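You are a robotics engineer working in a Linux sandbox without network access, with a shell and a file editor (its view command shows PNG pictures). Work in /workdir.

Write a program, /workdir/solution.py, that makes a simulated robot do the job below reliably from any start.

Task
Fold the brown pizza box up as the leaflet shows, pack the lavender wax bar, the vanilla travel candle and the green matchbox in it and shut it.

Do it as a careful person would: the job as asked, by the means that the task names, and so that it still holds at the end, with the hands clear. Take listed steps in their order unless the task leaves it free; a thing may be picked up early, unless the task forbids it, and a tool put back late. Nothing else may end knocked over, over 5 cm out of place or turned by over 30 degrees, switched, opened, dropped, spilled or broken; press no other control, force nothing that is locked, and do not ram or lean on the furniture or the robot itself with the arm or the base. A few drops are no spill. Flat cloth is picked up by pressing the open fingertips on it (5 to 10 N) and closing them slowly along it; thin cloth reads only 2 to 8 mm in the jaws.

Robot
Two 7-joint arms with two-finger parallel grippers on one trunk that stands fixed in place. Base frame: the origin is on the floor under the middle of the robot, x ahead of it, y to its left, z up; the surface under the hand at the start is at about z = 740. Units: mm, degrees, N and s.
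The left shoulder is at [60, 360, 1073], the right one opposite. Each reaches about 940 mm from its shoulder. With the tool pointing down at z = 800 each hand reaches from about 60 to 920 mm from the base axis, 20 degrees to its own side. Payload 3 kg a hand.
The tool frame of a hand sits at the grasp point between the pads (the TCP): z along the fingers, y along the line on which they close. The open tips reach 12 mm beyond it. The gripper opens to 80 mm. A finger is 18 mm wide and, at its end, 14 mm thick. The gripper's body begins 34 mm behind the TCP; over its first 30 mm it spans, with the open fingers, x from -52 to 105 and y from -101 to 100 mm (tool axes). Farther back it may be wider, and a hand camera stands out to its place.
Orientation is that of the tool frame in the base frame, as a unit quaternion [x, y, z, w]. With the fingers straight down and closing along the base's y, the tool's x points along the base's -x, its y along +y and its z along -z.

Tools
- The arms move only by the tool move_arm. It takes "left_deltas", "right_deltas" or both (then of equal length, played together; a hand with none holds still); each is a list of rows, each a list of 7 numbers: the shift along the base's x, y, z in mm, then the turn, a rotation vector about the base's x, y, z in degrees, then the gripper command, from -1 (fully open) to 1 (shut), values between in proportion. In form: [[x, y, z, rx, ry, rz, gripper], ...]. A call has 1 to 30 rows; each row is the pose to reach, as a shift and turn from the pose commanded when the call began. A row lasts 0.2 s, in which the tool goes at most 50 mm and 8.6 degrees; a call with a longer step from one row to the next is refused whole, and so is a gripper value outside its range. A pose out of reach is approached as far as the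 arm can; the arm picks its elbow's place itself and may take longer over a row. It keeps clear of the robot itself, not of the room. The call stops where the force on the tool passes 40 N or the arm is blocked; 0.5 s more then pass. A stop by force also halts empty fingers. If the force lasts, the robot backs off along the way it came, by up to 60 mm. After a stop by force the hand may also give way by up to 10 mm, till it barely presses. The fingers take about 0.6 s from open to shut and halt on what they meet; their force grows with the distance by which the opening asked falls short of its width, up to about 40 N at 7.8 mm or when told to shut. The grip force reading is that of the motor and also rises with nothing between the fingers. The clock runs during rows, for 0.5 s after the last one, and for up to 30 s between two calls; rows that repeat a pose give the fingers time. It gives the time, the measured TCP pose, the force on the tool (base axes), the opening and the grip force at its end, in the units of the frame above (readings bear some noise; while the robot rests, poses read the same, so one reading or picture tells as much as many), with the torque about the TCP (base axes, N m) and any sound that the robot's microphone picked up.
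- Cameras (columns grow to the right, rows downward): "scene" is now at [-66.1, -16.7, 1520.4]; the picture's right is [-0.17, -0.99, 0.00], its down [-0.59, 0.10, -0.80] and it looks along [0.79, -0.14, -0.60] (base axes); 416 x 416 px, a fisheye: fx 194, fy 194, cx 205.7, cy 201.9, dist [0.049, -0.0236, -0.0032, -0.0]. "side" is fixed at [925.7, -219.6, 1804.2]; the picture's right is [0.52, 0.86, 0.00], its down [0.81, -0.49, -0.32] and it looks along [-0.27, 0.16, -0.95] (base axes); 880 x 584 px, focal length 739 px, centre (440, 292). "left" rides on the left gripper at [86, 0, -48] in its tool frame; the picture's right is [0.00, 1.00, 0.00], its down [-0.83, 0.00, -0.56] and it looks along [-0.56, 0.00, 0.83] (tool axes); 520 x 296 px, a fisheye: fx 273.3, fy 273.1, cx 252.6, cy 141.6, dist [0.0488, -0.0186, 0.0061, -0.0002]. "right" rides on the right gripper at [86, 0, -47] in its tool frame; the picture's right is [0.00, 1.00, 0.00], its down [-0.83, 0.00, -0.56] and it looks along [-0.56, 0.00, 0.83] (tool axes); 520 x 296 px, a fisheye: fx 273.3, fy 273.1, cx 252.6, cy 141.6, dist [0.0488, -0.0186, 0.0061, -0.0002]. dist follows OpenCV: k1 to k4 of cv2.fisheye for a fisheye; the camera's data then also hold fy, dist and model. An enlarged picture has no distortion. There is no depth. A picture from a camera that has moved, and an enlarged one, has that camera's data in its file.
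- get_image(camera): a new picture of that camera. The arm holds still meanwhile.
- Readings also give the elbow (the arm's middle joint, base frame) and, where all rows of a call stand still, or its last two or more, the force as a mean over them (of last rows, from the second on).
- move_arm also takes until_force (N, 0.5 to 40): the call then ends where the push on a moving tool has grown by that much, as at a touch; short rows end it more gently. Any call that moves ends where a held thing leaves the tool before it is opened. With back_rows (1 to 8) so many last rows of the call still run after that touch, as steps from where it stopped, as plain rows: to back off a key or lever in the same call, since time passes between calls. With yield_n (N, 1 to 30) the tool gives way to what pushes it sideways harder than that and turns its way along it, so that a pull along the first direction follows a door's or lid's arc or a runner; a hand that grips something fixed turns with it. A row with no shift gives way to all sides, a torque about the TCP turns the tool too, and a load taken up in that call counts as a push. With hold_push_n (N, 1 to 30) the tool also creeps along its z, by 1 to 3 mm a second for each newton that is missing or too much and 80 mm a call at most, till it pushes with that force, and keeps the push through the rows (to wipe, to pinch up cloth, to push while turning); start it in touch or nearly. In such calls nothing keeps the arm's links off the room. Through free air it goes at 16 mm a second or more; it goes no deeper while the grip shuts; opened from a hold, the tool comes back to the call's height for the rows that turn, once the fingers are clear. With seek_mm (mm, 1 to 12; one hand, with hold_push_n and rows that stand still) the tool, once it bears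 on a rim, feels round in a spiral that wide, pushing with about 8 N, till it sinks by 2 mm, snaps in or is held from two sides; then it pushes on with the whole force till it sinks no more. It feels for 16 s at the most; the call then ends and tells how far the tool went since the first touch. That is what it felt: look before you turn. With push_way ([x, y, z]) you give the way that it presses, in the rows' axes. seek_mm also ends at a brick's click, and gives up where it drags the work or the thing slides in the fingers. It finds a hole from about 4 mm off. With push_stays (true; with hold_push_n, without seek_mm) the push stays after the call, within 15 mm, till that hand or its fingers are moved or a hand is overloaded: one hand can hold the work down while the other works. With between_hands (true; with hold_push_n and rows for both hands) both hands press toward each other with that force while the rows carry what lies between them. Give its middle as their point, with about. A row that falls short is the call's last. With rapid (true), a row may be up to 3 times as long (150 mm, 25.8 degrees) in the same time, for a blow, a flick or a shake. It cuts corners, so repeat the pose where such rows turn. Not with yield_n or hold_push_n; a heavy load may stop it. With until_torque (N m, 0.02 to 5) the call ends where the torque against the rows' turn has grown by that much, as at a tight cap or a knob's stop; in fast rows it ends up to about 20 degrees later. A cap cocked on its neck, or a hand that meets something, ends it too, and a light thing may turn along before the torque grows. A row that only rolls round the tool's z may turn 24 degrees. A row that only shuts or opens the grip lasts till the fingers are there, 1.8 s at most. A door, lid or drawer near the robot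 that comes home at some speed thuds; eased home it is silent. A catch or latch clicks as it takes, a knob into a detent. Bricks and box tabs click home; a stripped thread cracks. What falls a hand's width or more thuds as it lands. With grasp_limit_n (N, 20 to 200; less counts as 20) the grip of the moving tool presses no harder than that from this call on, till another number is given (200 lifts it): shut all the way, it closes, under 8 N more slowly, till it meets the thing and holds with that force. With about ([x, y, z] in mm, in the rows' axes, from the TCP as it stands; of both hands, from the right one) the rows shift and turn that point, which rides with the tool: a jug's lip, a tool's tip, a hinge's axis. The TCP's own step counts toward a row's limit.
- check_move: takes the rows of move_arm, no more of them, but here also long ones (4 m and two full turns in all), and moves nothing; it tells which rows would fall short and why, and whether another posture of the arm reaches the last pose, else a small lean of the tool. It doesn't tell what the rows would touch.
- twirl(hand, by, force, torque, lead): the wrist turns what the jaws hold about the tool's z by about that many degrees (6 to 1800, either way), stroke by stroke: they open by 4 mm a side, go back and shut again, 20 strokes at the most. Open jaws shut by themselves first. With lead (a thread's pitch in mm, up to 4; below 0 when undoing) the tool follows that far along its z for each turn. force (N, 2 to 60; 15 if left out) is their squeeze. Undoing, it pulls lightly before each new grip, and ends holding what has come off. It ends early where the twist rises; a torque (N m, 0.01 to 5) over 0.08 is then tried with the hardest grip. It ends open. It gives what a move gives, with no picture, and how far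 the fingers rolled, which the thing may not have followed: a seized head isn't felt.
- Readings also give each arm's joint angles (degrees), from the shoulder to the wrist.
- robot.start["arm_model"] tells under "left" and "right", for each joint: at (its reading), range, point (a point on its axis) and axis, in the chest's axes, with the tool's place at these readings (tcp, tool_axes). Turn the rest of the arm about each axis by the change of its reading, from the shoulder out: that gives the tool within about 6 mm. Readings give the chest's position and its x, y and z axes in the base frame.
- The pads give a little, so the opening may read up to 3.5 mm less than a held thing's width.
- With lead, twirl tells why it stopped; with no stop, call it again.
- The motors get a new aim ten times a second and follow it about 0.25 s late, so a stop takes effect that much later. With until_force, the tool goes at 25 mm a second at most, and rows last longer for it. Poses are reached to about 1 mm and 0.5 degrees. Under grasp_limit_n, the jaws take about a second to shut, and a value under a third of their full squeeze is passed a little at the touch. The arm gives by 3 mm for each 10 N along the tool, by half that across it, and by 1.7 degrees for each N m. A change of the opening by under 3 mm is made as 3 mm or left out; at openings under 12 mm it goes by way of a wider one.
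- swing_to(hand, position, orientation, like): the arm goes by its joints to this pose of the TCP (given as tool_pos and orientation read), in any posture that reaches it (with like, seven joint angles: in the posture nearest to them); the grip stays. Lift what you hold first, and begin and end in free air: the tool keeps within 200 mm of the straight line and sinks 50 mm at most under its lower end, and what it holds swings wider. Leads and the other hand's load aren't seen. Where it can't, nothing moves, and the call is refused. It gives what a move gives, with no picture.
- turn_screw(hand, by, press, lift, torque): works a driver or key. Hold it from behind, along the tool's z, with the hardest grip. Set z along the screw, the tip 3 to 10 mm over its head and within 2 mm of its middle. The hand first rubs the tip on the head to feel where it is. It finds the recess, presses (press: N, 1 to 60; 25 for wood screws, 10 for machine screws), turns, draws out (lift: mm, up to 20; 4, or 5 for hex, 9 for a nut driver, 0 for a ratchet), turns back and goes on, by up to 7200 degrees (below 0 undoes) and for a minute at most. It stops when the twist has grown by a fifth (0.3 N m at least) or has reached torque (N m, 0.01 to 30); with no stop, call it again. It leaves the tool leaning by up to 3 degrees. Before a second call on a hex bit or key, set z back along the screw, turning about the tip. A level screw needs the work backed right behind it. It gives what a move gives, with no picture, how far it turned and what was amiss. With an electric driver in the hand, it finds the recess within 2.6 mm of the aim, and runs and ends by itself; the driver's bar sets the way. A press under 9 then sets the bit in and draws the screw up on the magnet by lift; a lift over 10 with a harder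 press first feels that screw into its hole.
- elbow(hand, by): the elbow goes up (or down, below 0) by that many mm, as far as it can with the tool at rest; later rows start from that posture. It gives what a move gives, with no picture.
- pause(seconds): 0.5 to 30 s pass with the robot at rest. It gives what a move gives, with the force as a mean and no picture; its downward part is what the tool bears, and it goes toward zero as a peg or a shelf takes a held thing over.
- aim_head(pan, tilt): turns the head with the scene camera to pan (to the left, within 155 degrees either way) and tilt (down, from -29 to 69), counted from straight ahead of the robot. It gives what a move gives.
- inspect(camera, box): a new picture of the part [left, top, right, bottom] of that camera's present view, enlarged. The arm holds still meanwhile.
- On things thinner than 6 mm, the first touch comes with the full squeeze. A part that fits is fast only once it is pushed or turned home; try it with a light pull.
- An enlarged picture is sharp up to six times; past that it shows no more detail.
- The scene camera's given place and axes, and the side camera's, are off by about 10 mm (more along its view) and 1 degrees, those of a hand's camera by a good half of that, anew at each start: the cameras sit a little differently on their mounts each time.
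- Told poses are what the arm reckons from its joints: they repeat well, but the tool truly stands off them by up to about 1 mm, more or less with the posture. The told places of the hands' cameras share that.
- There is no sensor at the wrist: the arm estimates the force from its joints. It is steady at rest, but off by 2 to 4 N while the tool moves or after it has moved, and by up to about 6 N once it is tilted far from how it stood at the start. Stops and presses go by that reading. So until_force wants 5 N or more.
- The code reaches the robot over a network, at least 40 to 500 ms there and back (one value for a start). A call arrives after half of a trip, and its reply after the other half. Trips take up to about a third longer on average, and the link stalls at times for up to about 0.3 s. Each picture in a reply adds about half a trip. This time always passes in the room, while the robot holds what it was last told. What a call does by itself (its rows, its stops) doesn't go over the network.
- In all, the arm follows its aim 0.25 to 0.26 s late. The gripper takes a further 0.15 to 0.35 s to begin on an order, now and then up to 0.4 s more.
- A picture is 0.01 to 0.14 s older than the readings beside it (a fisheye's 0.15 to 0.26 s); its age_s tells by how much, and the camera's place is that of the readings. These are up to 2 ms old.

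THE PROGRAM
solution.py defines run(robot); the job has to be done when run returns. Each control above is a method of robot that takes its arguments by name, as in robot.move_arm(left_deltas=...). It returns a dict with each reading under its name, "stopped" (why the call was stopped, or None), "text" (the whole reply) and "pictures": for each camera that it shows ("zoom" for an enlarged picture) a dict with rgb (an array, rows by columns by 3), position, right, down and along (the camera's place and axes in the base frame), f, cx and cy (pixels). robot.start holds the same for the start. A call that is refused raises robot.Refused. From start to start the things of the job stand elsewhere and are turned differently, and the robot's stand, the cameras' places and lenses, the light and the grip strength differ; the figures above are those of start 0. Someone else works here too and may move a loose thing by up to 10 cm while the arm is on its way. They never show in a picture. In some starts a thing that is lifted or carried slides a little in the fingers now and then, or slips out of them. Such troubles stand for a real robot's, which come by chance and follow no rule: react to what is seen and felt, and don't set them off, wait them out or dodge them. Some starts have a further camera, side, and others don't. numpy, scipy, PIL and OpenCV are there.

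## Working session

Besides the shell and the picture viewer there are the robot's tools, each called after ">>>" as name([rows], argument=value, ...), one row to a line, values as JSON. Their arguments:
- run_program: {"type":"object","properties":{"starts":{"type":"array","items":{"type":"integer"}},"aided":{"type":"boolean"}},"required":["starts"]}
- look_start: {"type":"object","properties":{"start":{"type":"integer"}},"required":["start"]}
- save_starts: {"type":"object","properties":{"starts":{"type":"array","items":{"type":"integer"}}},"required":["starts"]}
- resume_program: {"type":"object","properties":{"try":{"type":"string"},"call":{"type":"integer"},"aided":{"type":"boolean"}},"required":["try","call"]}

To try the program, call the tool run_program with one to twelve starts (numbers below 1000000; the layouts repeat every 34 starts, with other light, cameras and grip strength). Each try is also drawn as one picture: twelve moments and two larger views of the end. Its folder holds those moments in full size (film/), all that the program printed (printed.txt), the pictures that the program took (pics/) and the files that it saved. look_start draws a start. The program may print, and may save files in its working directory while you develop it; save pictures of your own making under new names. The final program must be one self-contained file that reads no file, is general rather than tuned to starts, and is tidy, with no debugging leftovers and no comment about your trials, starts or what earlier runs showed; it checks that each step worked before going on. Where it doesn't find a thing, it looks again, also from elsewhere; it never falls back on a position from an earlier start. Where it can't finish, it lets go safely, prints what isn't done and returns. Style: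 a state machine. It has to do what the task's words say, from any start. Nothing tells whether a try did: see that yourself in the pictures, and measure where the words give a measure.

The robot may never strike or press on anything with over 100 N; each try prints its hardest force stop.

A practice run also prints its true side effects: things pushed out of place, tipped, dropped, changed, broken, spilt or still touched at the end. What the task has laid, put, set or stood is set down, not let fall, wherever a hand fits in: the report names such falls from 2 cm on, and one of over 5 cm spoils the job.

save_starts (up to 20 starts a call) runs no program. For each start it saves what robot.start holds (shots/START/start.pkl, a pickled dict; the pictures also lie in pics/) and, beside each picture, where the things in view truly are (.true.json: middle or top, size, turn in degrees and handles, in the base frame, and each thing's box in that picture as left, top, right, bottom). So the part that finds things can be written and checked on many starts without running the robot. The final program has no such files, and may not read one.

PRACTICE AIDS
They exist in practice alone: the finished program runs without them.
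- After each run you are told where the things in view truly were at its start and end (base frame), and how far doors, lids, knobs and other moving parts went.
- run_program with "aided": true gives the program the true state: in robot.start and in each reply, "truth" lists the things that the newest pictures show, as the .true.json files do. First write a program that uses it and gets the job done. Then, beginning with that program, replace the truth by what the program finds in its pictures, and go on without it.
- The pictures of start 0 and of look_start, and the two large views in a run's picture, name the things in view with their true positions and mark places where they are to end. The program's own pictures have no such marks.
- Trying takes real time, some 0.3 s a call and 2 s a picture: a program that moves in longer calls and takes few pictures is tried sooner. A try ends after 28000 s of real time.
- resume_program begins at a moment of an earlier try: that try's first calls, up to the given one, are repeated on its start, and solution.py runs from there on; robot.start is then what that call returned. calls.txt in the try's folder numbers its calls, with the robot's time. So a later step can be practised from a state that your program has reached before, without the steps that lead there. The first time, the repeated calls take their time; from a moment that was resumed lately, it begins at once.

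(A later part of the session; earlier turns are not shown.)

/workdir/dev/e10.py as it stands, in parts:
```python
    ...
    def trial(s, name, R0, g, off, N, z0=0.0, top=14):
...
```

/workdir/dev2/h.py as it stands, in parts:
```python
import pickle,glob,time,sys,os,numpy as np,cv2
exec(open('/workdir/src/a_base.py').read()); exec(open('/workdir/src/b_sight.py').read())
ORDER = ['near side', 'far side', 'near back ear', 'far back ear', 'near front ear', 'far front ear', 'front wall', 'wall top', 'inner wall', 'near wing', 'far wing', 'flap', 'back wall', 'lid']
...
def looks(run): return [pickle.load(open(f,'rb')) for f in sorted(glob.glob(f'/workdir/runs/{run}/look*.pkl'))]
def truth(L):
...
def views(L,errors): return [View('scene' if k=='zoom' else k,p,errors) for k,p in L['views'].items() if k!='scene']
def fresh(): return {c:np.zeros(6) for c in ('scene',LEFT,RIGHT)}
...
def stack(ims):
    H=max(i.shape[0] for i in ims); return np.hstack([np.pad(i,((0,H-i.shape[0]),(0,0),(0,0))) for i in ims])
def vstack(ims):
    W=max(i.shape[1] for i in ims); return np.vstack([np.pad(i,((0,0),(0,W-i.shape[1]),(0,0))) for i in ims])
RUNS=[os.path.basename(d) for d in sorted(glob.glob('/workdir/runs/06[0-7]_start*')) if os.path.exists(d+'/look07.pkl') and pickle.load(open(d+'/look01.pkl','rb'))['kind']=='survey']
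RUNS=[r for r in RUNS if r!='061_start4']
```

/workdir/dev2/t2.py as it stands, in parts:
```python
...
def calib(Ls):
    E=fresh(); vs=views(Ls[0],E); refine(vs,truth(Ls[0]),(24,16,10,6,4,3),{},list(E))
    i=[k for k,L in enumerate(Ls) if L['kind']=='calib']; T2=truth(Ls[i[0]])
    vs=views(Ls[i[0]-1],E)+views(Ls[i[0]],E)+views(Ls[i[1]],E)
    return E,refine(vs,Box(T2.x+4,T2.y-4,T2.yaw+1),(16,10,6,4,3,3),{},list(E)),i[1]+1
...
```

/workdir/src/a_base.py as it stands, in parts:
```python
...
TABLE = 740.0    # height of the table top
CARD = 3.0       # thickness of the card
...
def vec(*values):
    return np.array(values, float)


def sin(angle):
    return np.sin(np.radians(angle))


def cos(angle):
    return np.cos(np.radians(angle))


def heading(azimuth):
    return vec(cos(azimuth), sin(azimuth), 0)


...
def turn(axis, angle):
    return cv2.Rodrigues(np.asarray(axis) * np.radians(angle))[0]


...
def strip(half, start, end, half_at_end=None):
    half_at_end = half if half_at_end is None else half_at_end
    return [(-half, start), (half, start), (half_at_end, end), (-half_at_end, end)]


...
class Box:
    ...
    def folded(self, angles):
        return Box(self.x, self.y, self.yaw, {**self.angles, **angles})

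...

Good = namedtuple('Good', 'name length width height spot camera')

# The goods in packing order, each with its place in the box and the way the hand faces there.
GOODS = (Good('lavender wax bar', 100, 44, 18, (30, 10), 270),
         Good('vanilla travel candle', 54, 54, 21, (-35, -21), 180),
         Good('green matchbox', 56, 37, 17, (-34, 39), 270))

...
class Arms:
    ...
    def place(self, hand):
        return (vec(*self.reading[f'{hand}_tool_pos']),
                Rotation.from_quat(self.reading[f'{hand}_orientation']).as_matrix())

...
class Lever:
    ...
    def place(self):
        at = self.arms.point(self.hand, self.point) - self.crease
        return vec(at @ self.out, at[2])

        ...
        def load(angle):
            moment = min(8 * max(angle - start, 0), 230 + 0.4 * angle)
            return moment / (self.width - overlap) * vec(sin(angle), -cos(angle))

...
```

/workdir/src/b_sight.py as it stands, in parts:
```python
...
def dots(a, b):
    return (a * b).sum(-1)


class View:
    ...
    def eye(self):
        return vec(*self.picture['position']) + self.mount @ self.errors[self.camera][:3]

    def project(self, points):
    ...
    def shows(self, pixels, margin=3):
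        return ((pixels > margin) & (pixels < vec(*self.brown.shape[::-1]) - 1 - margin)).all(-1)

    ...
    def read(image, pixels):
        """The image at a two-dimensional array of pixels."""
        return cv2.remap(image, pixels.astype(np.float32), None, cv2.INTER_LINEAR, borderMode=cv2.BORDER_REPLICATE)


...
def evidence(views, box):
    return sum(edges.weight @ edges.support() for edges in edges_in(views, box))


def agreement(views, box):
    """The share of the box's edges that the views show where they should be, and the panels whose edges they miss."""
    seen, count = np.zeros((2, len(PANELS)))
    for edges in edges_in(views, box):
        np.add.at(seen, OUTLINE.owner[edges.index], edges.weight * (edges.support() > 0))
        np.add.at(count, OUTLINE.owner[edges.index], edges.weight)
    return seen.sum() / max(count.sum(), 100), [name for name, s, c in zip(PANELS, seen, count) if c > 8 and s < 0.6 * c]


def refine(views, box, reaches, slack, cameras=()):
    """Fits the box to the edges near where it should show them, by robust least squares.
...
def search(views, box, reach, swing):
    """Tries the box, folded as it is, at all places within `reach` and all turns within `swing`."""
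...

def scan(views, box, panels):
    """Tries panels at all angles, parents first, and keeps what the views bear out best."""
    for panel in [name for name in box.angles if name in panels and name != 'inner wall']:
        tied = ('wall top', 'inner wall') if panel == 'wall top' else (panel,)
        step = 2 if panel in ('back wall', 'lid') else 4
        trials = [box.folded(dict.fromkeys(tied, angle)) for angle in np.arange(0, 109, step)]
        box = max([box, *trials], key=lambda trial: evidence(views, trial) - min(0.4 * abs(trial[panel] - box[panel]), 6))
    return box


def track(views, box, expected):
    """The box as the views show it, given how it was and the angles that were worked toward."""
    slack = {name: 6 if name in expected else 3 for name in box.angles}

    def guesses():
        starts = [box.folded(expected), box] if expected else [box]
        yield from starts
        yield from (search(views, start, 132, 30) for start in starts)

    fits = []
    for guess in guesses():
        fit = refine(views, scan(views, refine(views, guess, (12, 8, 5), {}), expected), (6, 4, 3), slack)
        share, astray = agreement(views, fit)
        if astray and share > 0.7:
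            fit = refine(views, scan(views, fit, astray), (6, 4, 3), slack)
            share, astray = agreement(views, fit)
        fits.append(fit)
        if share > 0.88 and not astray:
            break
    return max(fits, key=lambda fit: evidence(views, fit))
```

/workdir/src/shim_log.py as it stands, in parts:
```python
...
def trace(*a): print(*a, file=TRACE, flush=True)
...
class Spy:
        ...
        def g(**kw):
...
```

View /workdir/v/a.png

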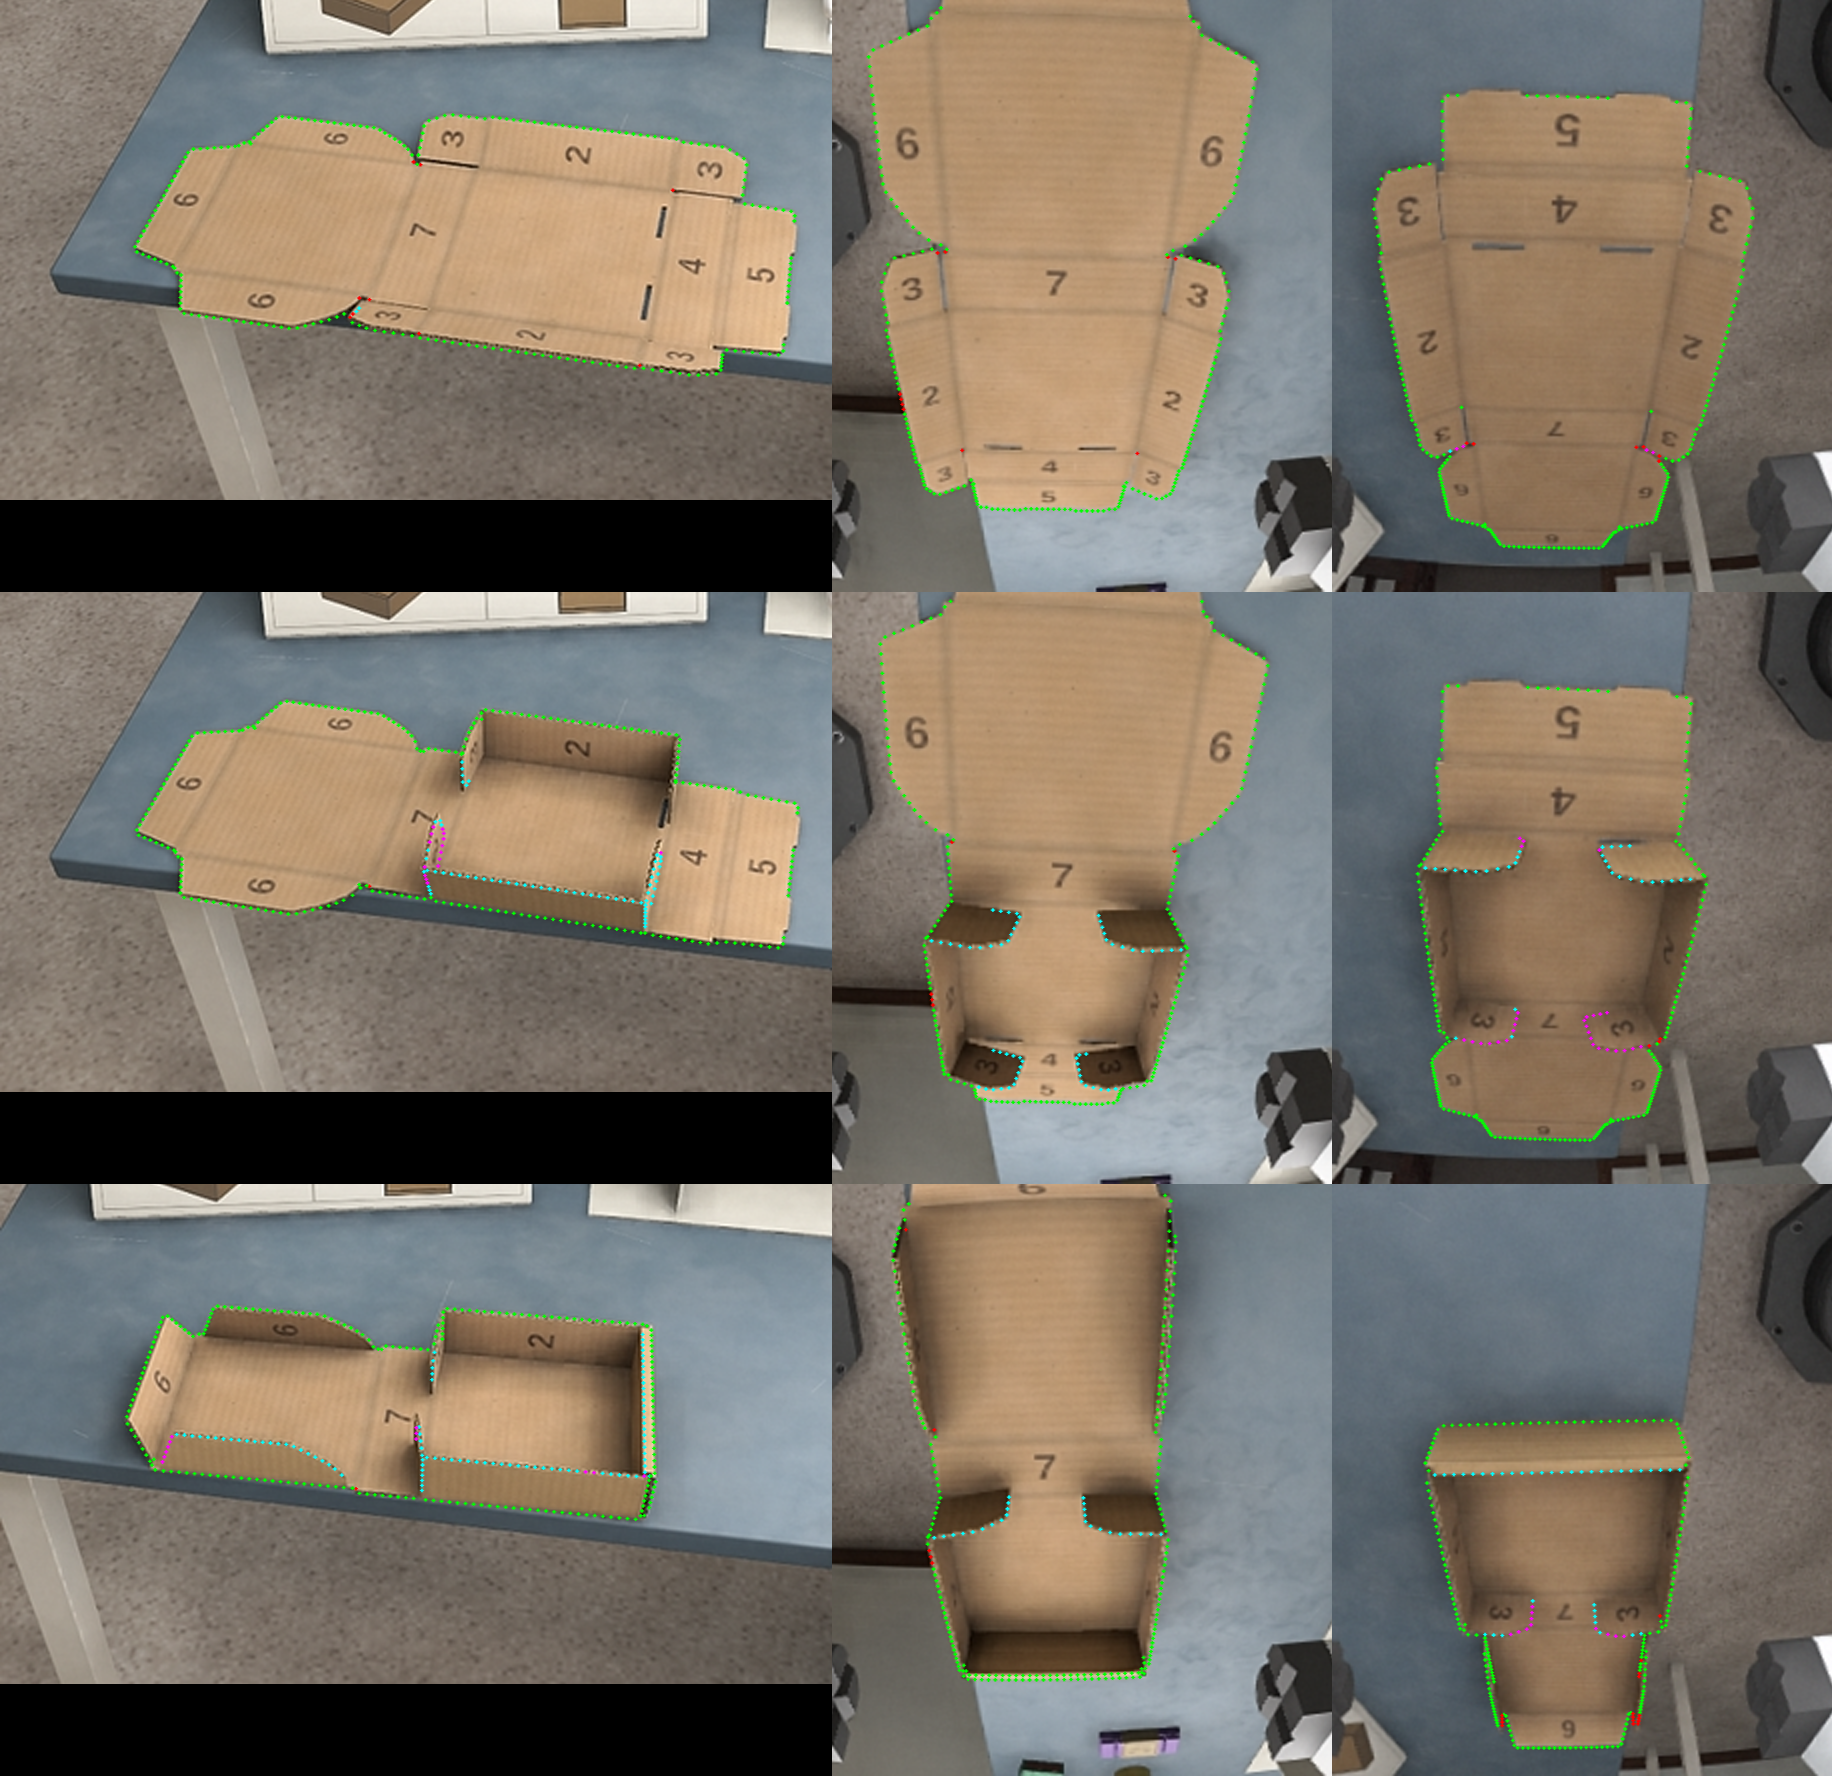

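```bash
cd /workdir && cat > dev2/t4.py <<'E'
exec(open('/workdir/dev2/h.py').read())
rows=[]
for run in ['065_start2','065_start5','065_start29','067_start16','067_start19','069_start23']:
    Ls=looks(run); g=[L for L in Ls if L['kind']=='goods']; c=[L for L in Ls if L['kind'].startswith('close')]
    ims=[cv2.resize(g[0]['views']['zoom']['rgb'],(296,296),interpolation=cv2.INTER_AREA)]+[L['views']['right']['rgb'][:,60:460] for L in c[:3]]+[g[-1]['views']['zoom']['rgb'][60:356]]
    rows.append(stack(ims)[:,:,::-1])
cv2.imwrite('/workdir/v/a.png',vstack(rows))
E
python3 dev2/t4.py
```

```text
(no output)
```

View /workdir/v/a.png

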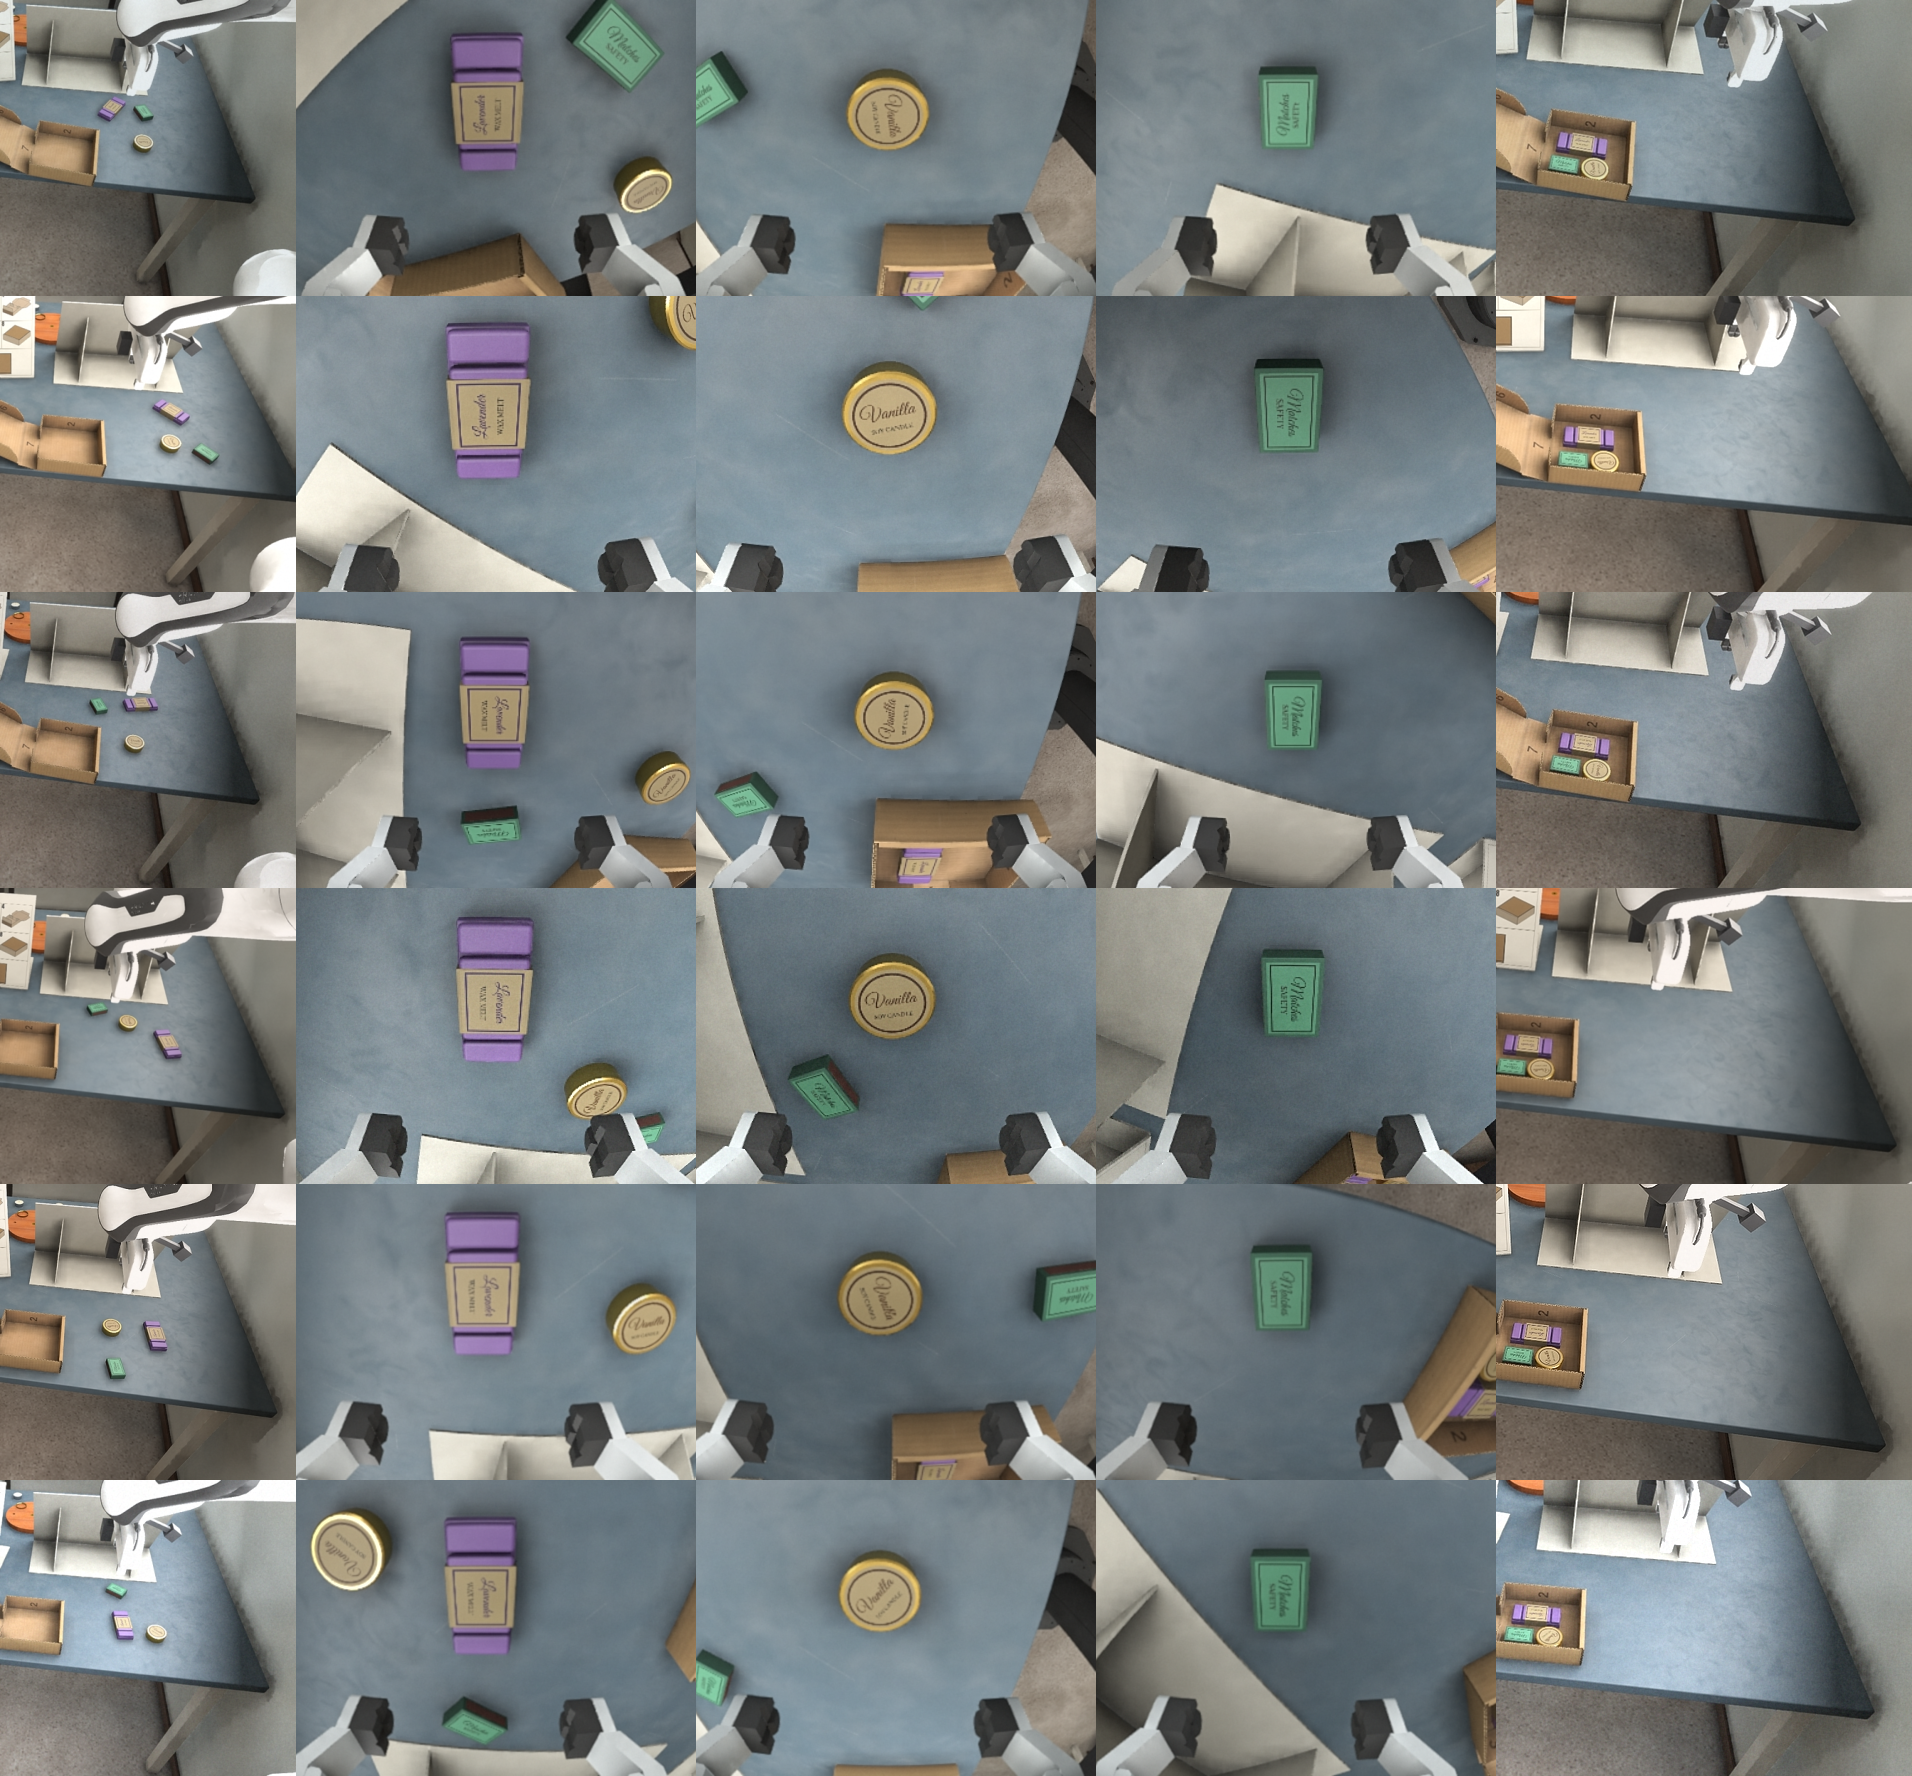

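```bash
cd /workdir && cat > dev2/t5.py <<'E'
exec(open('/workdir/dev2/t2.py').read().split("if __name__")[0])
CAL={}
for run in RUNS: CAL[run]=calib(looks(run))[0]
CAL['069_start23']=CAL['067_start23']; pickle.dump(CAL,open('/workdir/dev2/cal.pkl','wb'))
np.set_printoptions(precision=2,suppress=True,linewidth=200)
a=np.radians(np.arange(0,360,6.)); r=np.array([5,12,17,20,22,24,26,28,31,35.])
for run in ['065_start2','065_start5','067_start16','067_start19','069_start23']:
    Ls=looks(run)
    for L in [[L for L in Ls if L['kind']=='goods'][0],[L for L in Ls if 'candle' in L['kind']][0],[L for L in Ls if L['kind']=='follow' and L['state']=='PACK'][-1]]:
        c=vec(*L['T']['vanilla travel candle']['centre']); c[2]+=10
        for v in views(L,CAL[run]):
            q=v.project(c+r[:,None,None]*np.stack([np.cos(a),np.sin(a),0*a],-1)); col=np.median(v.read(v.colour,q),1)
            print(run[4:],L['kind'][:6],v.camera[:5],'R-G',(100*(col[:,0]-col[:,1])).astype(int),'G-B',(100*(col[:,1]-col[:,2])).astype(int),'L',(10*col.mean(1)).astype(int))
E
python3 dev2/t5.py
```

```text
start2 goods scene R-G [ 6  6  5  5  0  3 -3 -5 -5 -9] G-B [18 18 15 16  8  9  6  1 -2 -4] L [51 51 51 51 52 52 51 50 49 49]
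start2 close  right R-G [11 10 11 13 13 15 11 -3 -8 -8] G-B [27 27 26 25 41 46 36  5 -3 -3] L [50 50 50 48 50 50 48 46 46 47]
start2 follow scene R-G [ 7  6  7  7  4  5  9 14 17 11] G-B [21 21 21 24 24 29 36 38 25 17] L [51 52 51 51 52 52 50 47 46 47]
start2 follow left R-G [ 8  8  8  6  6  6  7 15 13 23] G-B [18 18 17 16 14 13 14 24 40 29] L [53 53 53 53 53 53 52 49 46 44]
start2 follow right R-G [13 12 13 15 14 16 16 16 19 23] G-B [30 29 31 36 38 40 43 40 38 28] L [49 49 49 47 48 47 45 43 42 43]
start5 goods scene R-G [ 9  9  8  7  3  3  1  3 -4 -5] G-B [20 20 18 16 12 11 11  2 -1 -2] L [53 53 53 53 54 54 53 52 51 51]
start5 close  right R-G [10 10 10 11 12 14 12  0 -9 -9] G-B [26 25 25 26 52 45 33  6 -5 -4] L [51 51 51 51 50 50 48 47 47 48]
start5 follow scene R-G [11 11 11 12 11 10 13 21 21 14] G-B [24 24 24 29 31 33 38 39 29 23] L [53 53 53 52 52 52 51 48 47 47]
start5 follow left R-G [ 8  7  7  7  6  5  7 12 19 14] G-B [18 18 17 15 14 14 17 22 36 33] L [53 54 53 53 54 53 51 48 44 44]
start5 follow right R-G [11 11 12 15 14 15 19 16 27 27] G-B [28 29 28 34 39 39 44 40 28 25] L [49 49 49 47 48 47 44 43 42 42]
start16 goods scene R-G [12 12 11 10  9 12  5  0 -2 -7] G-B [24 25 26 25 20 19 16  8  4 -2] L [51 51 51 51 51 51 50 49 49 49]
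start16 close  right R-G [  9  10  10  17  11  17   9  -9 -13 -12] G-B [29 27 28 29 34 57 32 -3 -6 -6] L [49 49 49 44 49 47 45 44 45 46]
start16 follow scene R-G [13 13 13 16 15 16 19 21 18 13] G-B [27 26 27 34 35 36 46 41 30 21] L [51 51 51 50 50 50 48 46 45 46]
start16 follow left R-G [15 15 15 14 13 12 14 22 32 25] G-B [20 21 21 19 17 18 23 33 52 37] L [52 53 52 52 53 53 50 46 42 42]
start16 follow right R-G [12 10 11 14 14 14 17 15 21 19] G-B [29 29 28 35 37 40 47 41 25 24] L [49 50 50 48 48 48 45 43 43 43]
start19 goods scene R-G [13 12 12 11  7  8  4 -1 -5 -6] G-B [23 23 24 25 24 22 18 12  2 -3] L [51 52 51 51 51 51 51 49 49 49]
start19 close  right R-G [ 11  10  11  13  16  15  12 -10 -12 -13] G-B [28 29 28 28 45 51 40 -2 -6 -7] L [49 49 49 47 48 47 45 44 45 46]
start19 follow scene R-G [14 12 13 16 16 16 22 27 25 20] G-B [26 25 25 35 37 35 42 36 26  8] L [51 52 51 50 51 51 48 45 45 46]
start19 follow left R-G [12 11 11 10 10  6 14 24 33 34] G-B [18 18 17 16 13 15 18 31 48 48] L [54 54 54 54 54 54 51 47 43 42]
start19 follow right R-G [12 11 11 15 15 14 18 18 19 19] G-B [29 29 29 34 37 39 43 41 30 24] L [49 49 49 48 48 48 45 43 42 43]
start23 goods scene R-G [ 7  7  5  4  2  0  0 -4 -8 -9] G-B [14 15 14 11  7  3  1  1 -5 -6] L [53 54 54 53 54 54 53 52 51 52]
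start23 close  right R-G [  9   9   9  11  12  13   6  -1  -9 -10] G-B [24 25 24 23 37 45 24  4 -5 -5] L [50 50 50 48 50 50 48 47 47 48]
start23 follow scene R-G [ 9  8  8 11 11 12 16 19 16 10] G-B [21 21 20 27 30 31 36 35 21  7] L [53 53 53 52 52 52 50 48 47 48]
start23 follow left R-G [ 0  0  0  0  0  1  5  9 19 18] G-B [ 6  3  4  4  4  6 12 19 31 33] L [55 55 55 55 55 55 53 51 47 46]
start23 follow right R-G [11 10 11 14 15 17 16 14 15 22] G-B [29 28 29 33 36 40 42 38 35 27] L [50 50 50 49 49 48 45 44 43 43]
```

```bash
cd /workdir && cat > dev2/t6.py <<'E'
import pickle,glob,numpy as np,os
from scipy.spatial.transform import Rotation as R
for d in sorted(glob.glob('/workdir/runs/06[0-9]_start*')):
    if not os.path.exists(d+'/log.pkl'): continue
    G=pickle.load(open(d+'/log.pkl','rb')); last={}; out=[]
    for e in G:
        for k,t in e['T'].items():
            if 'size' not in t or 'centre' not in t: continue
            c=np.array(t['centre'])
            if k in last and np.linalg.norm(c-last[k][0])>8:
                low=min(e['left_tool_pos'][2],e['right_tool_pos'][2],last[k][1])
                near=np.linalg.norm(c-e['right_tool_pos'])<30
                if (k=='box' and low>800) or (k!='box' and not near): out.append((e['n'],e['state'],k,(c-last[k][0]).tolist(),t['yaw']-last[k][2]))
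            last[k]=(c,min(e['left_tool_pos'][2],e['right_tool_pos'][2]),t['yaw'])
    print(d[14:],len(G),out)
E
python3 dev2/t6.py; grep -l -i "moved\|slip\|slid" runs/*/printed.txt | head; ls runs | tail -5; ls runs/067_start16 | grep -v look
```

```text
runs/016_start28/printed.txt
067_start19
067_start23
067_start3
068_start23
069_start23
calls.txt
film
film.png
log.pkl
pics
printed.txt
solution.py
trace.txtTraceback (most recent call last):
  File "/workdir/dev2/t6.py", line 14, in <module>
    last[k]=(c,min(e['left_tool_pos'][2],e['right_tool_pos'][2]),t['yaw'])
                   ~^^^^^^^^^^^^^^^^^
KeyError: 'left_tool_pos'
```

```bash
cd /workdir && sed -i "s/    for e in G:/    for e in G:\n        if 'left_tool_pos' not in e: continue/" dev2/t6.py && python3 dev2/t6.py | cut -c1-260
```

```text
060_start28 399 [(332, 'LOCK_FRONT', 'box', [1.0, -16.0, 103.0], 0.0), (335, 'LOCK_FRONT', 'box', [-11.0, -13.0, -154.0], 10.0)]
061_start1 326 []
061_start25 375 []
061_start30 663 []
061_start4 86 []
062_start28 128 []
062_start4 128 []
063_start4 121 []
064_start1 9 []
065_start14 623 [(590, 'BACK_WALL', 'box', [-22.0, 2.0, -21.0], -3.0), (611, 'BACK_WALL', 'vanilla travel candle', [-10.0, -35.0, 0.0], 0.0), (612, 'BACK_WALL', 'vanilla travel candle', [-2.0, -8.0, 0.0], 0.0), (615, 'BACK_WALL', 'box', [-12.0, 2.0, -17.0], 0.
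065_start2 571 [(491, 'BACK_WALL', 'box', [-23.0, -7.0, -11.0], -6.0)]
065_start20 529 [(501, 'BACK_WALL', 'box', [-12.0, -3.0, -22.0], -3.0), (525, 'BACK_WALL', 'box', [-35.0, 15.0, -22.0], -11.0)]
065_start29 574 [(494, 'BACK_WALL', 'box', [-22.0, -7.0, -15.0], -6.0)]
065_start5 582 [(502, 'BACK_WALL', 'box', [-10.0, -5.0, -14.0], -2.0)]
065_start9 524 [(496, 'BACK_WALL', 'box', [-26.0, 0.0, -20.0], -7.0), (520, 'BACK_WALL', 'box', [-26.0, 8.0, -20.0], -7.0)]
066_start14 48 []
067_start1 597 []
067_start14 569 []
067_start16 667 []
067_start19 647 []
067_start23 558 []
067_start3 563 [(381, 'WINGS', 'box leaflet', [13.0, 0.0, 0.0], 1.0)]
068_start23 28 []
069_start23 121 []
```

```bash
cd /workdir && python3 - <<'E'
s=open('/workdir/src/b_sight.py').read()
i=s.index('def scan(')
s=s[:i]+'''def scan(views, box, panels):
    """Tries panels at all angles, parents first, and keeps what the views bear out best."""
    def best(panel, trials):
        return max([box, *map(box.folded, trials)],
                   key=lambda trial: evidence(views, trial) - min(0.4 * abs(trial[panel] - box[panel]), 6))

    for panel in [name for name in box.angles if name in panels and name != 'inner wall']:
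        tied = ('wall top', 'inner wall') if panel == 'wall top' else (panel,)
        step = 2 if panel in ('back wall', 'lid') else 4
        box = best(panel, [dict.fromkeys(tied, angle) for angle in np.arange(0, 109, step)])
        if panel == 'lid':  # the two creases can trade their angles while the lid's end stays where it is
            box = best(panel, [{'back wall': box['back wall'] + by, 'lid': box['lid'] - 1.3 * by}
                               for by in np.arange(-24, 25, 3)])
    return box


def track(views, box, expected):
    """The box as the views show it, given how it was and the angles that were worked toward."""
    slack = {name: 6 if name in expected else 3 for name in box.angles}

    def guesses():
        starts = [box.folded(expected), box] if expected else [box]
        yield from starts
        yield from (search(views, start, 132, 30) for start in starts)

    fits = []
    for guess in guesses():
        fit = refine(views, scan(views, refine(views, guess, (12, 8, 5), {}), expected), (6, 4, 3), slack)
        share, astray = agreement(views, fit)
        if astray and share > 0.7:
            fit = refine(views, scan(views, fit, astray), (6, 4, 3), slack)
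            share, astray = agreement(views, fit)
        fits.append(fit)
        if share > 0.88 and not astray:
            break
    return max(fits, key=lambda fit: evidence(views, fit))


def find_table_edge(views):
    """The x at which the brownish floor gives way to the blue table top in the hands' views."""
    xs, profile = np.arange(330.0, 680), 0
    for view in (view for view in views if view.camera in HANDS):
        ys = view.eye()[1] + view.axes[1, 2] * np.arange(-50, 600, 4)
        pixels = view.project(np.stack(np.broadcast_arrays(xs[:, None], ys, TABLE), -1))
        brown, shown = view.read(view.brown, pixels), view.shows(pixels)
        profile += (np.clip(brown[:-4] - brown[4:], 0, 0.2) * shown[:-4] * shown[4:] * (brown[4:] < 0)).sum(1)
    return xs[np.argmax(np.convolve(profile, [1, 2, 1], 'same'))] + 2


Find = namedtuple('Find', 'place azimuth clarity')


def silhouette(good):
    """Points on a good's outline where its own colour shows, and the outward way at each."""
    if good.length == good.width:
        out = np.array([heading(azimuth) for azimuth in range(0, 360, 18)])
        return out * good.width / 2, out
    half = vec(good.length, good.width, 0) / 2
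    marks = [(half * (end, t, 0), end * X) for end in (-1, 1) for t in (-0.7, -0.25, 0.25, 0.7)]
    marks += [(half * (t, side, 0), side * Y) for side in (-1, 1) for t in (-0.85, -0.6, 0.6, 0.85)]
    return map(np.array, zip(*marks))


def stands_out(good, inner, outer):
    """How clearly a step between two log colours leads from that good to its background."""
    def purple(colour):
        return (colour[..., 0] + colour[..., 2]) / 2 - colour[..., 1]

    step = inner - outer
    if good.hue:
        return good.hue * purple(step) / 0.15
    return np.maximum((step[..., 0] - step[..., 2]) / 0.2, step.mean(-1) / 0.4) * (purple(outer) < 0.1)


def find_good(view, good, middle, reach, foot=TABLE):
    """The place within `reach` (along x and y) of `middle` at which a view shows a good best."""
    points, out = silhouette(good)
    is_round = good.length == good.width
    spans, azimuths = np.broadcast_to(reach, 2), [0] if is_round else range(0, 180, 20)
    best = Find(vec(*middle[:2], foot), 0, -1)
    for step in (8, 3, 1, 0.5):
        xs, ys = (np.arange(-span, span + step / 2, step) for span in spans)
        places = best.place + np.stack(np.meshgrid(xs, ys, [0.0]), -1).reshape(-1, 1, 3)
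        best = best._replace(clarity=-1)
        for azimuth in azimuths:
            edge, way = places + points @ turn(Z, azimuth).T, out @ turn(Z, azimuth).T
            edge[..., 2] += good.height * (dots(view.eye() - edge, way) < 0)
            inner, outer = (view.project(edge + by * (2.5 + step / 2) * way) for by in (-1, 1))
            steps = stands_out(good, view.read(view.colour, inner), view.read(view.colour, outer))
            clarity = (np.tanh(steps) * view.shows(outer)).mean(1)
            if clarity.max() > best.clarity:
                best = Find(places[clarity.argmax(), 0], azimuth, clarity.max())
        spans = step, step
        azimuths = [0] if is_round else best.azimuth + step * np.arange(-2, 2.1, 0.5)
    return best
'''
s=s.replace("if c > 8 and s < 0.6 * c]","if c > 12 and s < 0.4 * c]")
open('/workdir/src/b_sight.py','w').write(s)
s=open('/workdir/src/a_base.py').read()
s=s.replace("'name length width height spot camera'","'name length width height hue spot camera'")
s=s.replace("""# The goods in packing order, each with its place in the box and the way the hand faces there.
GOODS = (Good('lavender wax bar', 100, 44, 18, (30, 10), 270),
         Good('vanilla travel candle', 54, 54, 21, (-35, -21), 180),
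         Good('green matchbox', 56, 37, 17, (-34, 39), 270))""","""# The goods in packing order, each with its hue (from green to purple), its place in the box and
# the way the hand faces there.
GOODS = (Good('lavender wax bar', 100, 44, 18, 1, (30, 10), 270),
         Good('vanilla travel candle', 54, 54, 21, 0, (-35, -21), 180),
         Good('green matchbox', 56, 37, 17, -1, (-34, 39), 270))""")
open('/workdir/src/a_base.py','w').write(s)
E
cat > dev2/t7.py <<'E'
exec(open('/workdir/dev2/h.py').read())
CAL=pickle.load(open('/workdir/dev2/cal.pkl','rb'))
def err(f,t,g): 
    d=f.place[:2]-t['centre'][:2]; return f'{f.clarity:.2f}({d[0]:.1f},{d[1]:.1f},{0 if g.length==g.width else (f.azimuth-t["yaw"]+90)%180-90:.0f})' if np.hypot(*d)<25 else f'[{f.clarity:.2f}]'
for run in ['065_start2','065_start5','065_start29','067_start16','067_start19','069_start23']:
    print(run)
    for L in looks(run):
        vs=views(L,CAL[run]); t=time.time(); o=[]
        if L['kind']=='goods': o=[err(find_good(vs[0],g,(690,-400),(250,300)),L['T'][g.name],g) for g in GOODS]
        elif L['kind'].startswith('close'): o=[err(find_good(vs[0],g,vec(*L['T'][g.name]['centre'])+(7,-5,0),110),L['T'][g.name],g) for g in GOODS if g.name in L['kind']]
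        elif L['state']=='PACK': o=[' '.join(err(find_good(v,g,truth(L).origin,64,TABLE+CARD),L['T'][g.name],g) for v in vs)+' |' for g in GOODS]
        if o: print('  ',L['kind'][:9],f'{time.time()-t:.1f}',*o)
E
python3 dev2/t7.py; cat > dev2/t8.py <<'E'
exec(open('/workdir/dev2/t2.py').read().split("if __name__")[0])
CAL=pickle.load(open('/workdir/dev2/cal.pkl','rb'))
for run in RUNS:
    Ls=looks(run); E=fresh(); vs=views(Ls[0],E); e0=find_table_edge(vs); refine(vs,truth(Ls[0]),(24,16,10,6,4,3),{},list(E)); i=[k for k,L in enumerate(Ls) if L['kind']=='calib'][0]
    print(run,e0,find_table_edge(vs),[find_table_edge(views(Ls[k],CAL[run])) for k in (0,i-1,i+2)],[find_table_edge([v]) for v in views(Ls[i-1],CAL[run])[1:]],open(f'/workdir/runs/{run}/trace.txt').readline()[:60].strip())
E
python3 dev2/t8.py | sed 's/np.float64//g'
```

```text
065_start2
   goods 0.3 0.71(-2.5,2.0,-0) 0.77(-0.5,2.5,0) 0.48(1.0,-3.0,-4)
   close lav 0.0 0.94(0.0,-0.5,-0)
   follow 0.1 0.86(-1.9,1.9,-0) 0.60(-1.4,-1.1,0) 0.90(-0.9,-1.1,-0) | [0.50] [0.44] [0.52] | [0.36] [0.24] [0.33] |
   goods 0.3 [0.42] 0.76(-0.5,2.5,0) 0.49(0.5,-2.5,-4)
   close van 0.0 0.99(-1.0,1.5,0)
   follow 0.1 0.82(-0.9,2.4,2) 0.64(-1.4,-0.6,0) 0.91(-0.9,-0.6,-0) | [0.58] 0.94(-0.9,-0.6,0) 0.75(0.6,0.9,0) | [0.33] [0.31] [0.41] |
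   goods 0.3 [0.39] [0.55] 0.47(0.5,-2.5,-4)
   close gre 0.0 0.91(1.0,1.5,0)
   follow 0.1 0.81(-0.9,1.9,1) 0.60(-0.4,-0.6,0) 0.91(-0.9,-0.6,0) | [0.58] 0.72(-2.4,-5.1,0) 0.93(-0.9,-0.1,0) | 0.58(9.6,0.9,-1) 0.44(13.6,-10.1,37) 0.61(-0.4,1.4,0) |
   goods 0.3 [0.38] [0.56] [0.26]
065_start5
   goods 0.3 0.71(0.0,2.0,1) 0.74(2.0,1.0,0) 0.52(10.0,-6.5,-1)
   close lav 0.0 0.96(-1.0,0.5,0)
   follow 0.1 0.87(-0.7,1.0,0) 0.67(-1.2,-1.5,2) 0.92(-1.2,-0.5,-0) | [0.50] [0.43] [0.53] | [0.40] [0.23] [0.35] |
   goods 0.3 [0.42] 0.75(1.5,1.5,0) 0.52(10.0,-6.5,-1)
   close van 0.0 0.99(-1.5,2.5,0)
   follow 0.1 0.86(-0.2,1.1,0) 0.66(-1.2,-1.9,2) 0.92(-1.7,-0.9,-0) | [0.53] 0.96(-0.7,-2.4,0) 0.76(-0.2,0.6,0) | [0.38] [0.23] [0.43] |
   goods 0.3 [0.42] [0.53] 0.52(10.0,-7.0,-2)
   close gre 0.0 0.91(-0.5,2.0,-0)
   follow 0.1 0.86(0.4,2.5,0) 0.69(-0.6,-1.5,2) 0.93(-1.1,-0.5,-1) | [0.55] 0.75(-0.6,-5.5,0) 0.93(0.4,1.5,0) | 0.58(12.9,1.5,-1) 0.43(15.4,-10.0,39) 0.48(12.4,7.5,-84) |
   goods 0.3 [0.42] [0.54] [0.26]
065_start29
   goods 0.4 0.71(-3.5,1.5,-1) 0.80(-1.5,2.0,0) 0.61(-1.0,-1.0,-3)
   close lav 0.0 0.94(-1.0,0.5,0)
   follow 0.2 0.86(-2.0,1.8,-0) 0.64(-0.5,-1.7,0) 0.90(-1.0,-0.2,-0) | [0.49] [0.38] [0.51] | [0.34] [0.27] [0.35] |
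   goods 0.3 [0.41] 0.78(-1.5,2.0,0) 0.60(-0.5,-1.0,-4)
   close van 0.0 0.99(-1.5,3.0,0)
   follow 0.1 0.87(-1.0,2.3,0) 0.64(0.0,-1.2,1) 0.91(-1.0,-0.2,-0) | [0.59] 0.97(0.0,-0.7,0) 0.76(0.5,1.8,0) | [0.31] [0.38] [0.38] |
   goods 0.3 [0.41] [0.57] 0.61(-0.5,-1.5,-3)
   close gre 0.0 0.92(-0.5,2.0,0)
   follow 0.1 0.86(-1.4,2.1,0) 0.63(-0.4,-0.9,0) 0.91(-1.4,0.1,0) | [0.58] 0.76(-0.4,-2.4,0) 0.93(-0.4,2.1,0) | 0.58(9.1,1.1,-2) 0.59(-0.9,-9.4,-2) 0.62(-0.9,2.1,0) |
   goods 0.3 [0.41] [0.57] [0.29]
067_start16
   goods 0.4 0.70(0.0,4.5,0) 0.89(1.0,3.5,0) 0.51(-1.5,2.0,-7)
   close lav 0.0 0.96(-0.5,-0.5,0)
   follow 0.1 0.87(-0.9,0.6,0) 0.70(-0.4,-1.4,1) 0.93(-0.4,-1.4,-1) | [0.51] [0.47] [0.54] | [0.32] [0.26] [0.35] |
   goods 0.3 [0.31] 0.89(1.0,3.5,0) 0.51(-1.5,2.5,-6)
   close van 0.0 1.00(-0.5,1.5,0)
   follow 0.1 0.87(-0.4,-0.4,0) 0.71(-0.4,-1.4,0) 0.93(-0.4,-0.9,-1) | [0.63] 0.98(-0.4,-1.9,0) 0.75(0.6,0.6,0) | [0.39] [0.38] [0.44] |
   goods 0.3 [0.24] [0.32] 0.50(-1.0,2.0,-7)
   close gre 0.0 0.93(-0.5,0.5,2)
   follow 0.1 0.87(-0.2,0.2,0) 0.69(-0.2,-0.8,0) 0.93(-0.7,-0.8,-0) | [0.64] 0.75(-0.2,-4.8,0) 0.93(0.8,0.7,0) | 0.52(-0.7,0.7,5) 0.60(-1.2,-8.3,0) 0.63(-0.2,-1.3,4) |
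   goods 0.3 [0.04] [0.31] [0.04]
067_start19
   goods 0.4 0.75(0.0,4.0,0) 0.91(1.5,2.0,0) 0.73(2.0,0.5,-0)
   close lav 0.1 0.92(0.5,2.0,0)
   follow 0.1 0.89(-0.4,-0.4,-2) 0.71(0.6,-1.9,2) 0.87(-0.9,0.1,-4) | [0.51] [0.38] [0.52] | [0.38] [0.31] [0.35] |
   goods 0.4 [0.22] 0.91(1.5,2.5,0) 0.73(2.0,0.5,-0)
   close van 0.0 0.99(0.0,2.5,0)
   follow 0.1 0.84(0.0,0.9,2) 0.71(0.0,-1.6,2) 0.89(-0.5,0.4,-3) | [0.59] 0.98(0.5,-2.1,0) 0.71(-1.0,1.9,0) | [0.46] [0.35] [0.42] |
   goods 0.3 [0.23] [0.35] 0.72(1.5,0.0,-1)
   close gre 0.0 0.91(1.0,1.0,0)
   follow 0.1 0.83(0.1,1.2,2) 0.71(0.1,-0.8,2) 0.87(-1.9,0.2,-2) | 0.57(4.1,2.7,0) 0.79(1.1,-3.3,0) 0.89(-0.4,2.2,0) | 0.60(10.1,1.2,1) 0.46(13.6,-9.8,36) 0.63(0.1,-0.3,3) |
   goods 0.3 [0.06] [0.30] [0.05]
069_start23
   goods 0.3 0.71(0.5,1.5,0) 0.73(1.0,0.0,0) 0.50(-1.0,1.5,6)
   close lav 0.1 0.94(-0.5,0.0,0)
   follow 0.3 0.87(-0.9,-1.0,-1) 0.67(-0.4,-3.0,2) 0.86(-0.9,-2.0,-3) | [0.50] [0.49] [0.54] | [0.32] [0.26] [0.36] |
   goods 0.3 [0.26] 0.74(1.0,0.0,0) 0.51(11.0,-5.5,0)
   close van 0.0 0.99(-0.5,0.0,0)
   follow 0.1 0.83(0.1,-0.0,2) 0.67(-0.9,-3.0,1) 0.88(-0.9,-2.0,-2) | [0.57] 0.95(-0.4,-2.0,0) 0.71(0.6,-0.0,0) | [0.37] [0.29] [0.37] |
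   goods 0.3 [0.26] [0.36] 0.51(10.5,-5.0,-2)
   close gre 0.0 0.92(-0.5,0.0,-0)
   follow 0.1 0.83(0.3,0.0,2) 0.65(-0.2,-3.0,1) 0.87(-1.2,-2.0,-2) | [0.57] 0.76(-0.2,-5.5,0) 0.91(0.8,0.0,0) | 0.59(0.3,-0.5,4) 0.48(0.3,-9.0,0) 0.62(0.3,-2.5,2) |
   goods 0.3 [0.07] [0.35] [0.13]
060_start28 451.0 452.0 [(452.0), (676.0), (676.0)] [(676.0), (676.0)] edge [(450.0), (450.0)]
061_start1 554.0 550.0 [(551.0), (552.0), (551.0)] [(552.0), (552.0)] edge [(549.0), (554.0)]
061_start25 504.0 500.0 [(501.0), (502.0), (502.0)] [(660.0), (502.0)] edge [(490.0), (504.0)]
061_start30 446.0 445.0 [(451.0), (666.0), (663.0)] [(666.0), (666.0)] edge [(446.0), (444.0)]
065_start14 448.0 448.0 [(451.0), (669.0), (667.0)] [(670.0), (668.0)] edge [(447.0), (453.0)]
065_start2 506.0 502.0 [(501.0), (501.0), (500.0)] [(502.0), (500.0)] edge [(507.0), (504.0)]
065_start20 499.0 497.0 [(501.0), (501.0), (501.0)] [(661.0), (501.0)] edge [(490.0), (499.0)]
065_start29 500.0 497.0 [(501.0), (501.0), (501.0)] [(501.0), (500.0)] edge [(490.0), (500.0)]
065_start5 504.0 500.0 [(501.0), (501.0), (500.0)] [(501.0), (501.0)] edge [(503.0), (497.0)]
065_start9 509.0 508.0 [(502.0), (502.0), (502.0)] [(502.0), (502.0)] edge [(513.0), (509.0)]
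067_start1 554.0 550.0 [(551.0), (552.0), (551.0)] [(552.0), (552.0)] edge [(549.0), (554.0)]
067_start14 448.0 448.0 [(452.0), (670.0), (667.0)] [(671.0), (669.0)] edge [(447.0), (453.0)]
067_start16 448.0 449.0 [(451.0), (667.0), (665.0)] [(660.0), (667.0)] edge [(448.0), (448.0)]
067_start19 459.0 452.0 [(453.0), (676.0), (671.0)] [(667.0), (674.0)] edge [(449.0), (459.0)]
067_start23 510.0 501.0 [(501.0), (502.0), (502.0)] [(502.0), (502.0)] edge [(498.0), (510.0)]
067_start3 451.0 452.0 [(452.0), (670.0), (668.0)] [(670.0), (669.0)] edge [(450.0), (451.0)]
```

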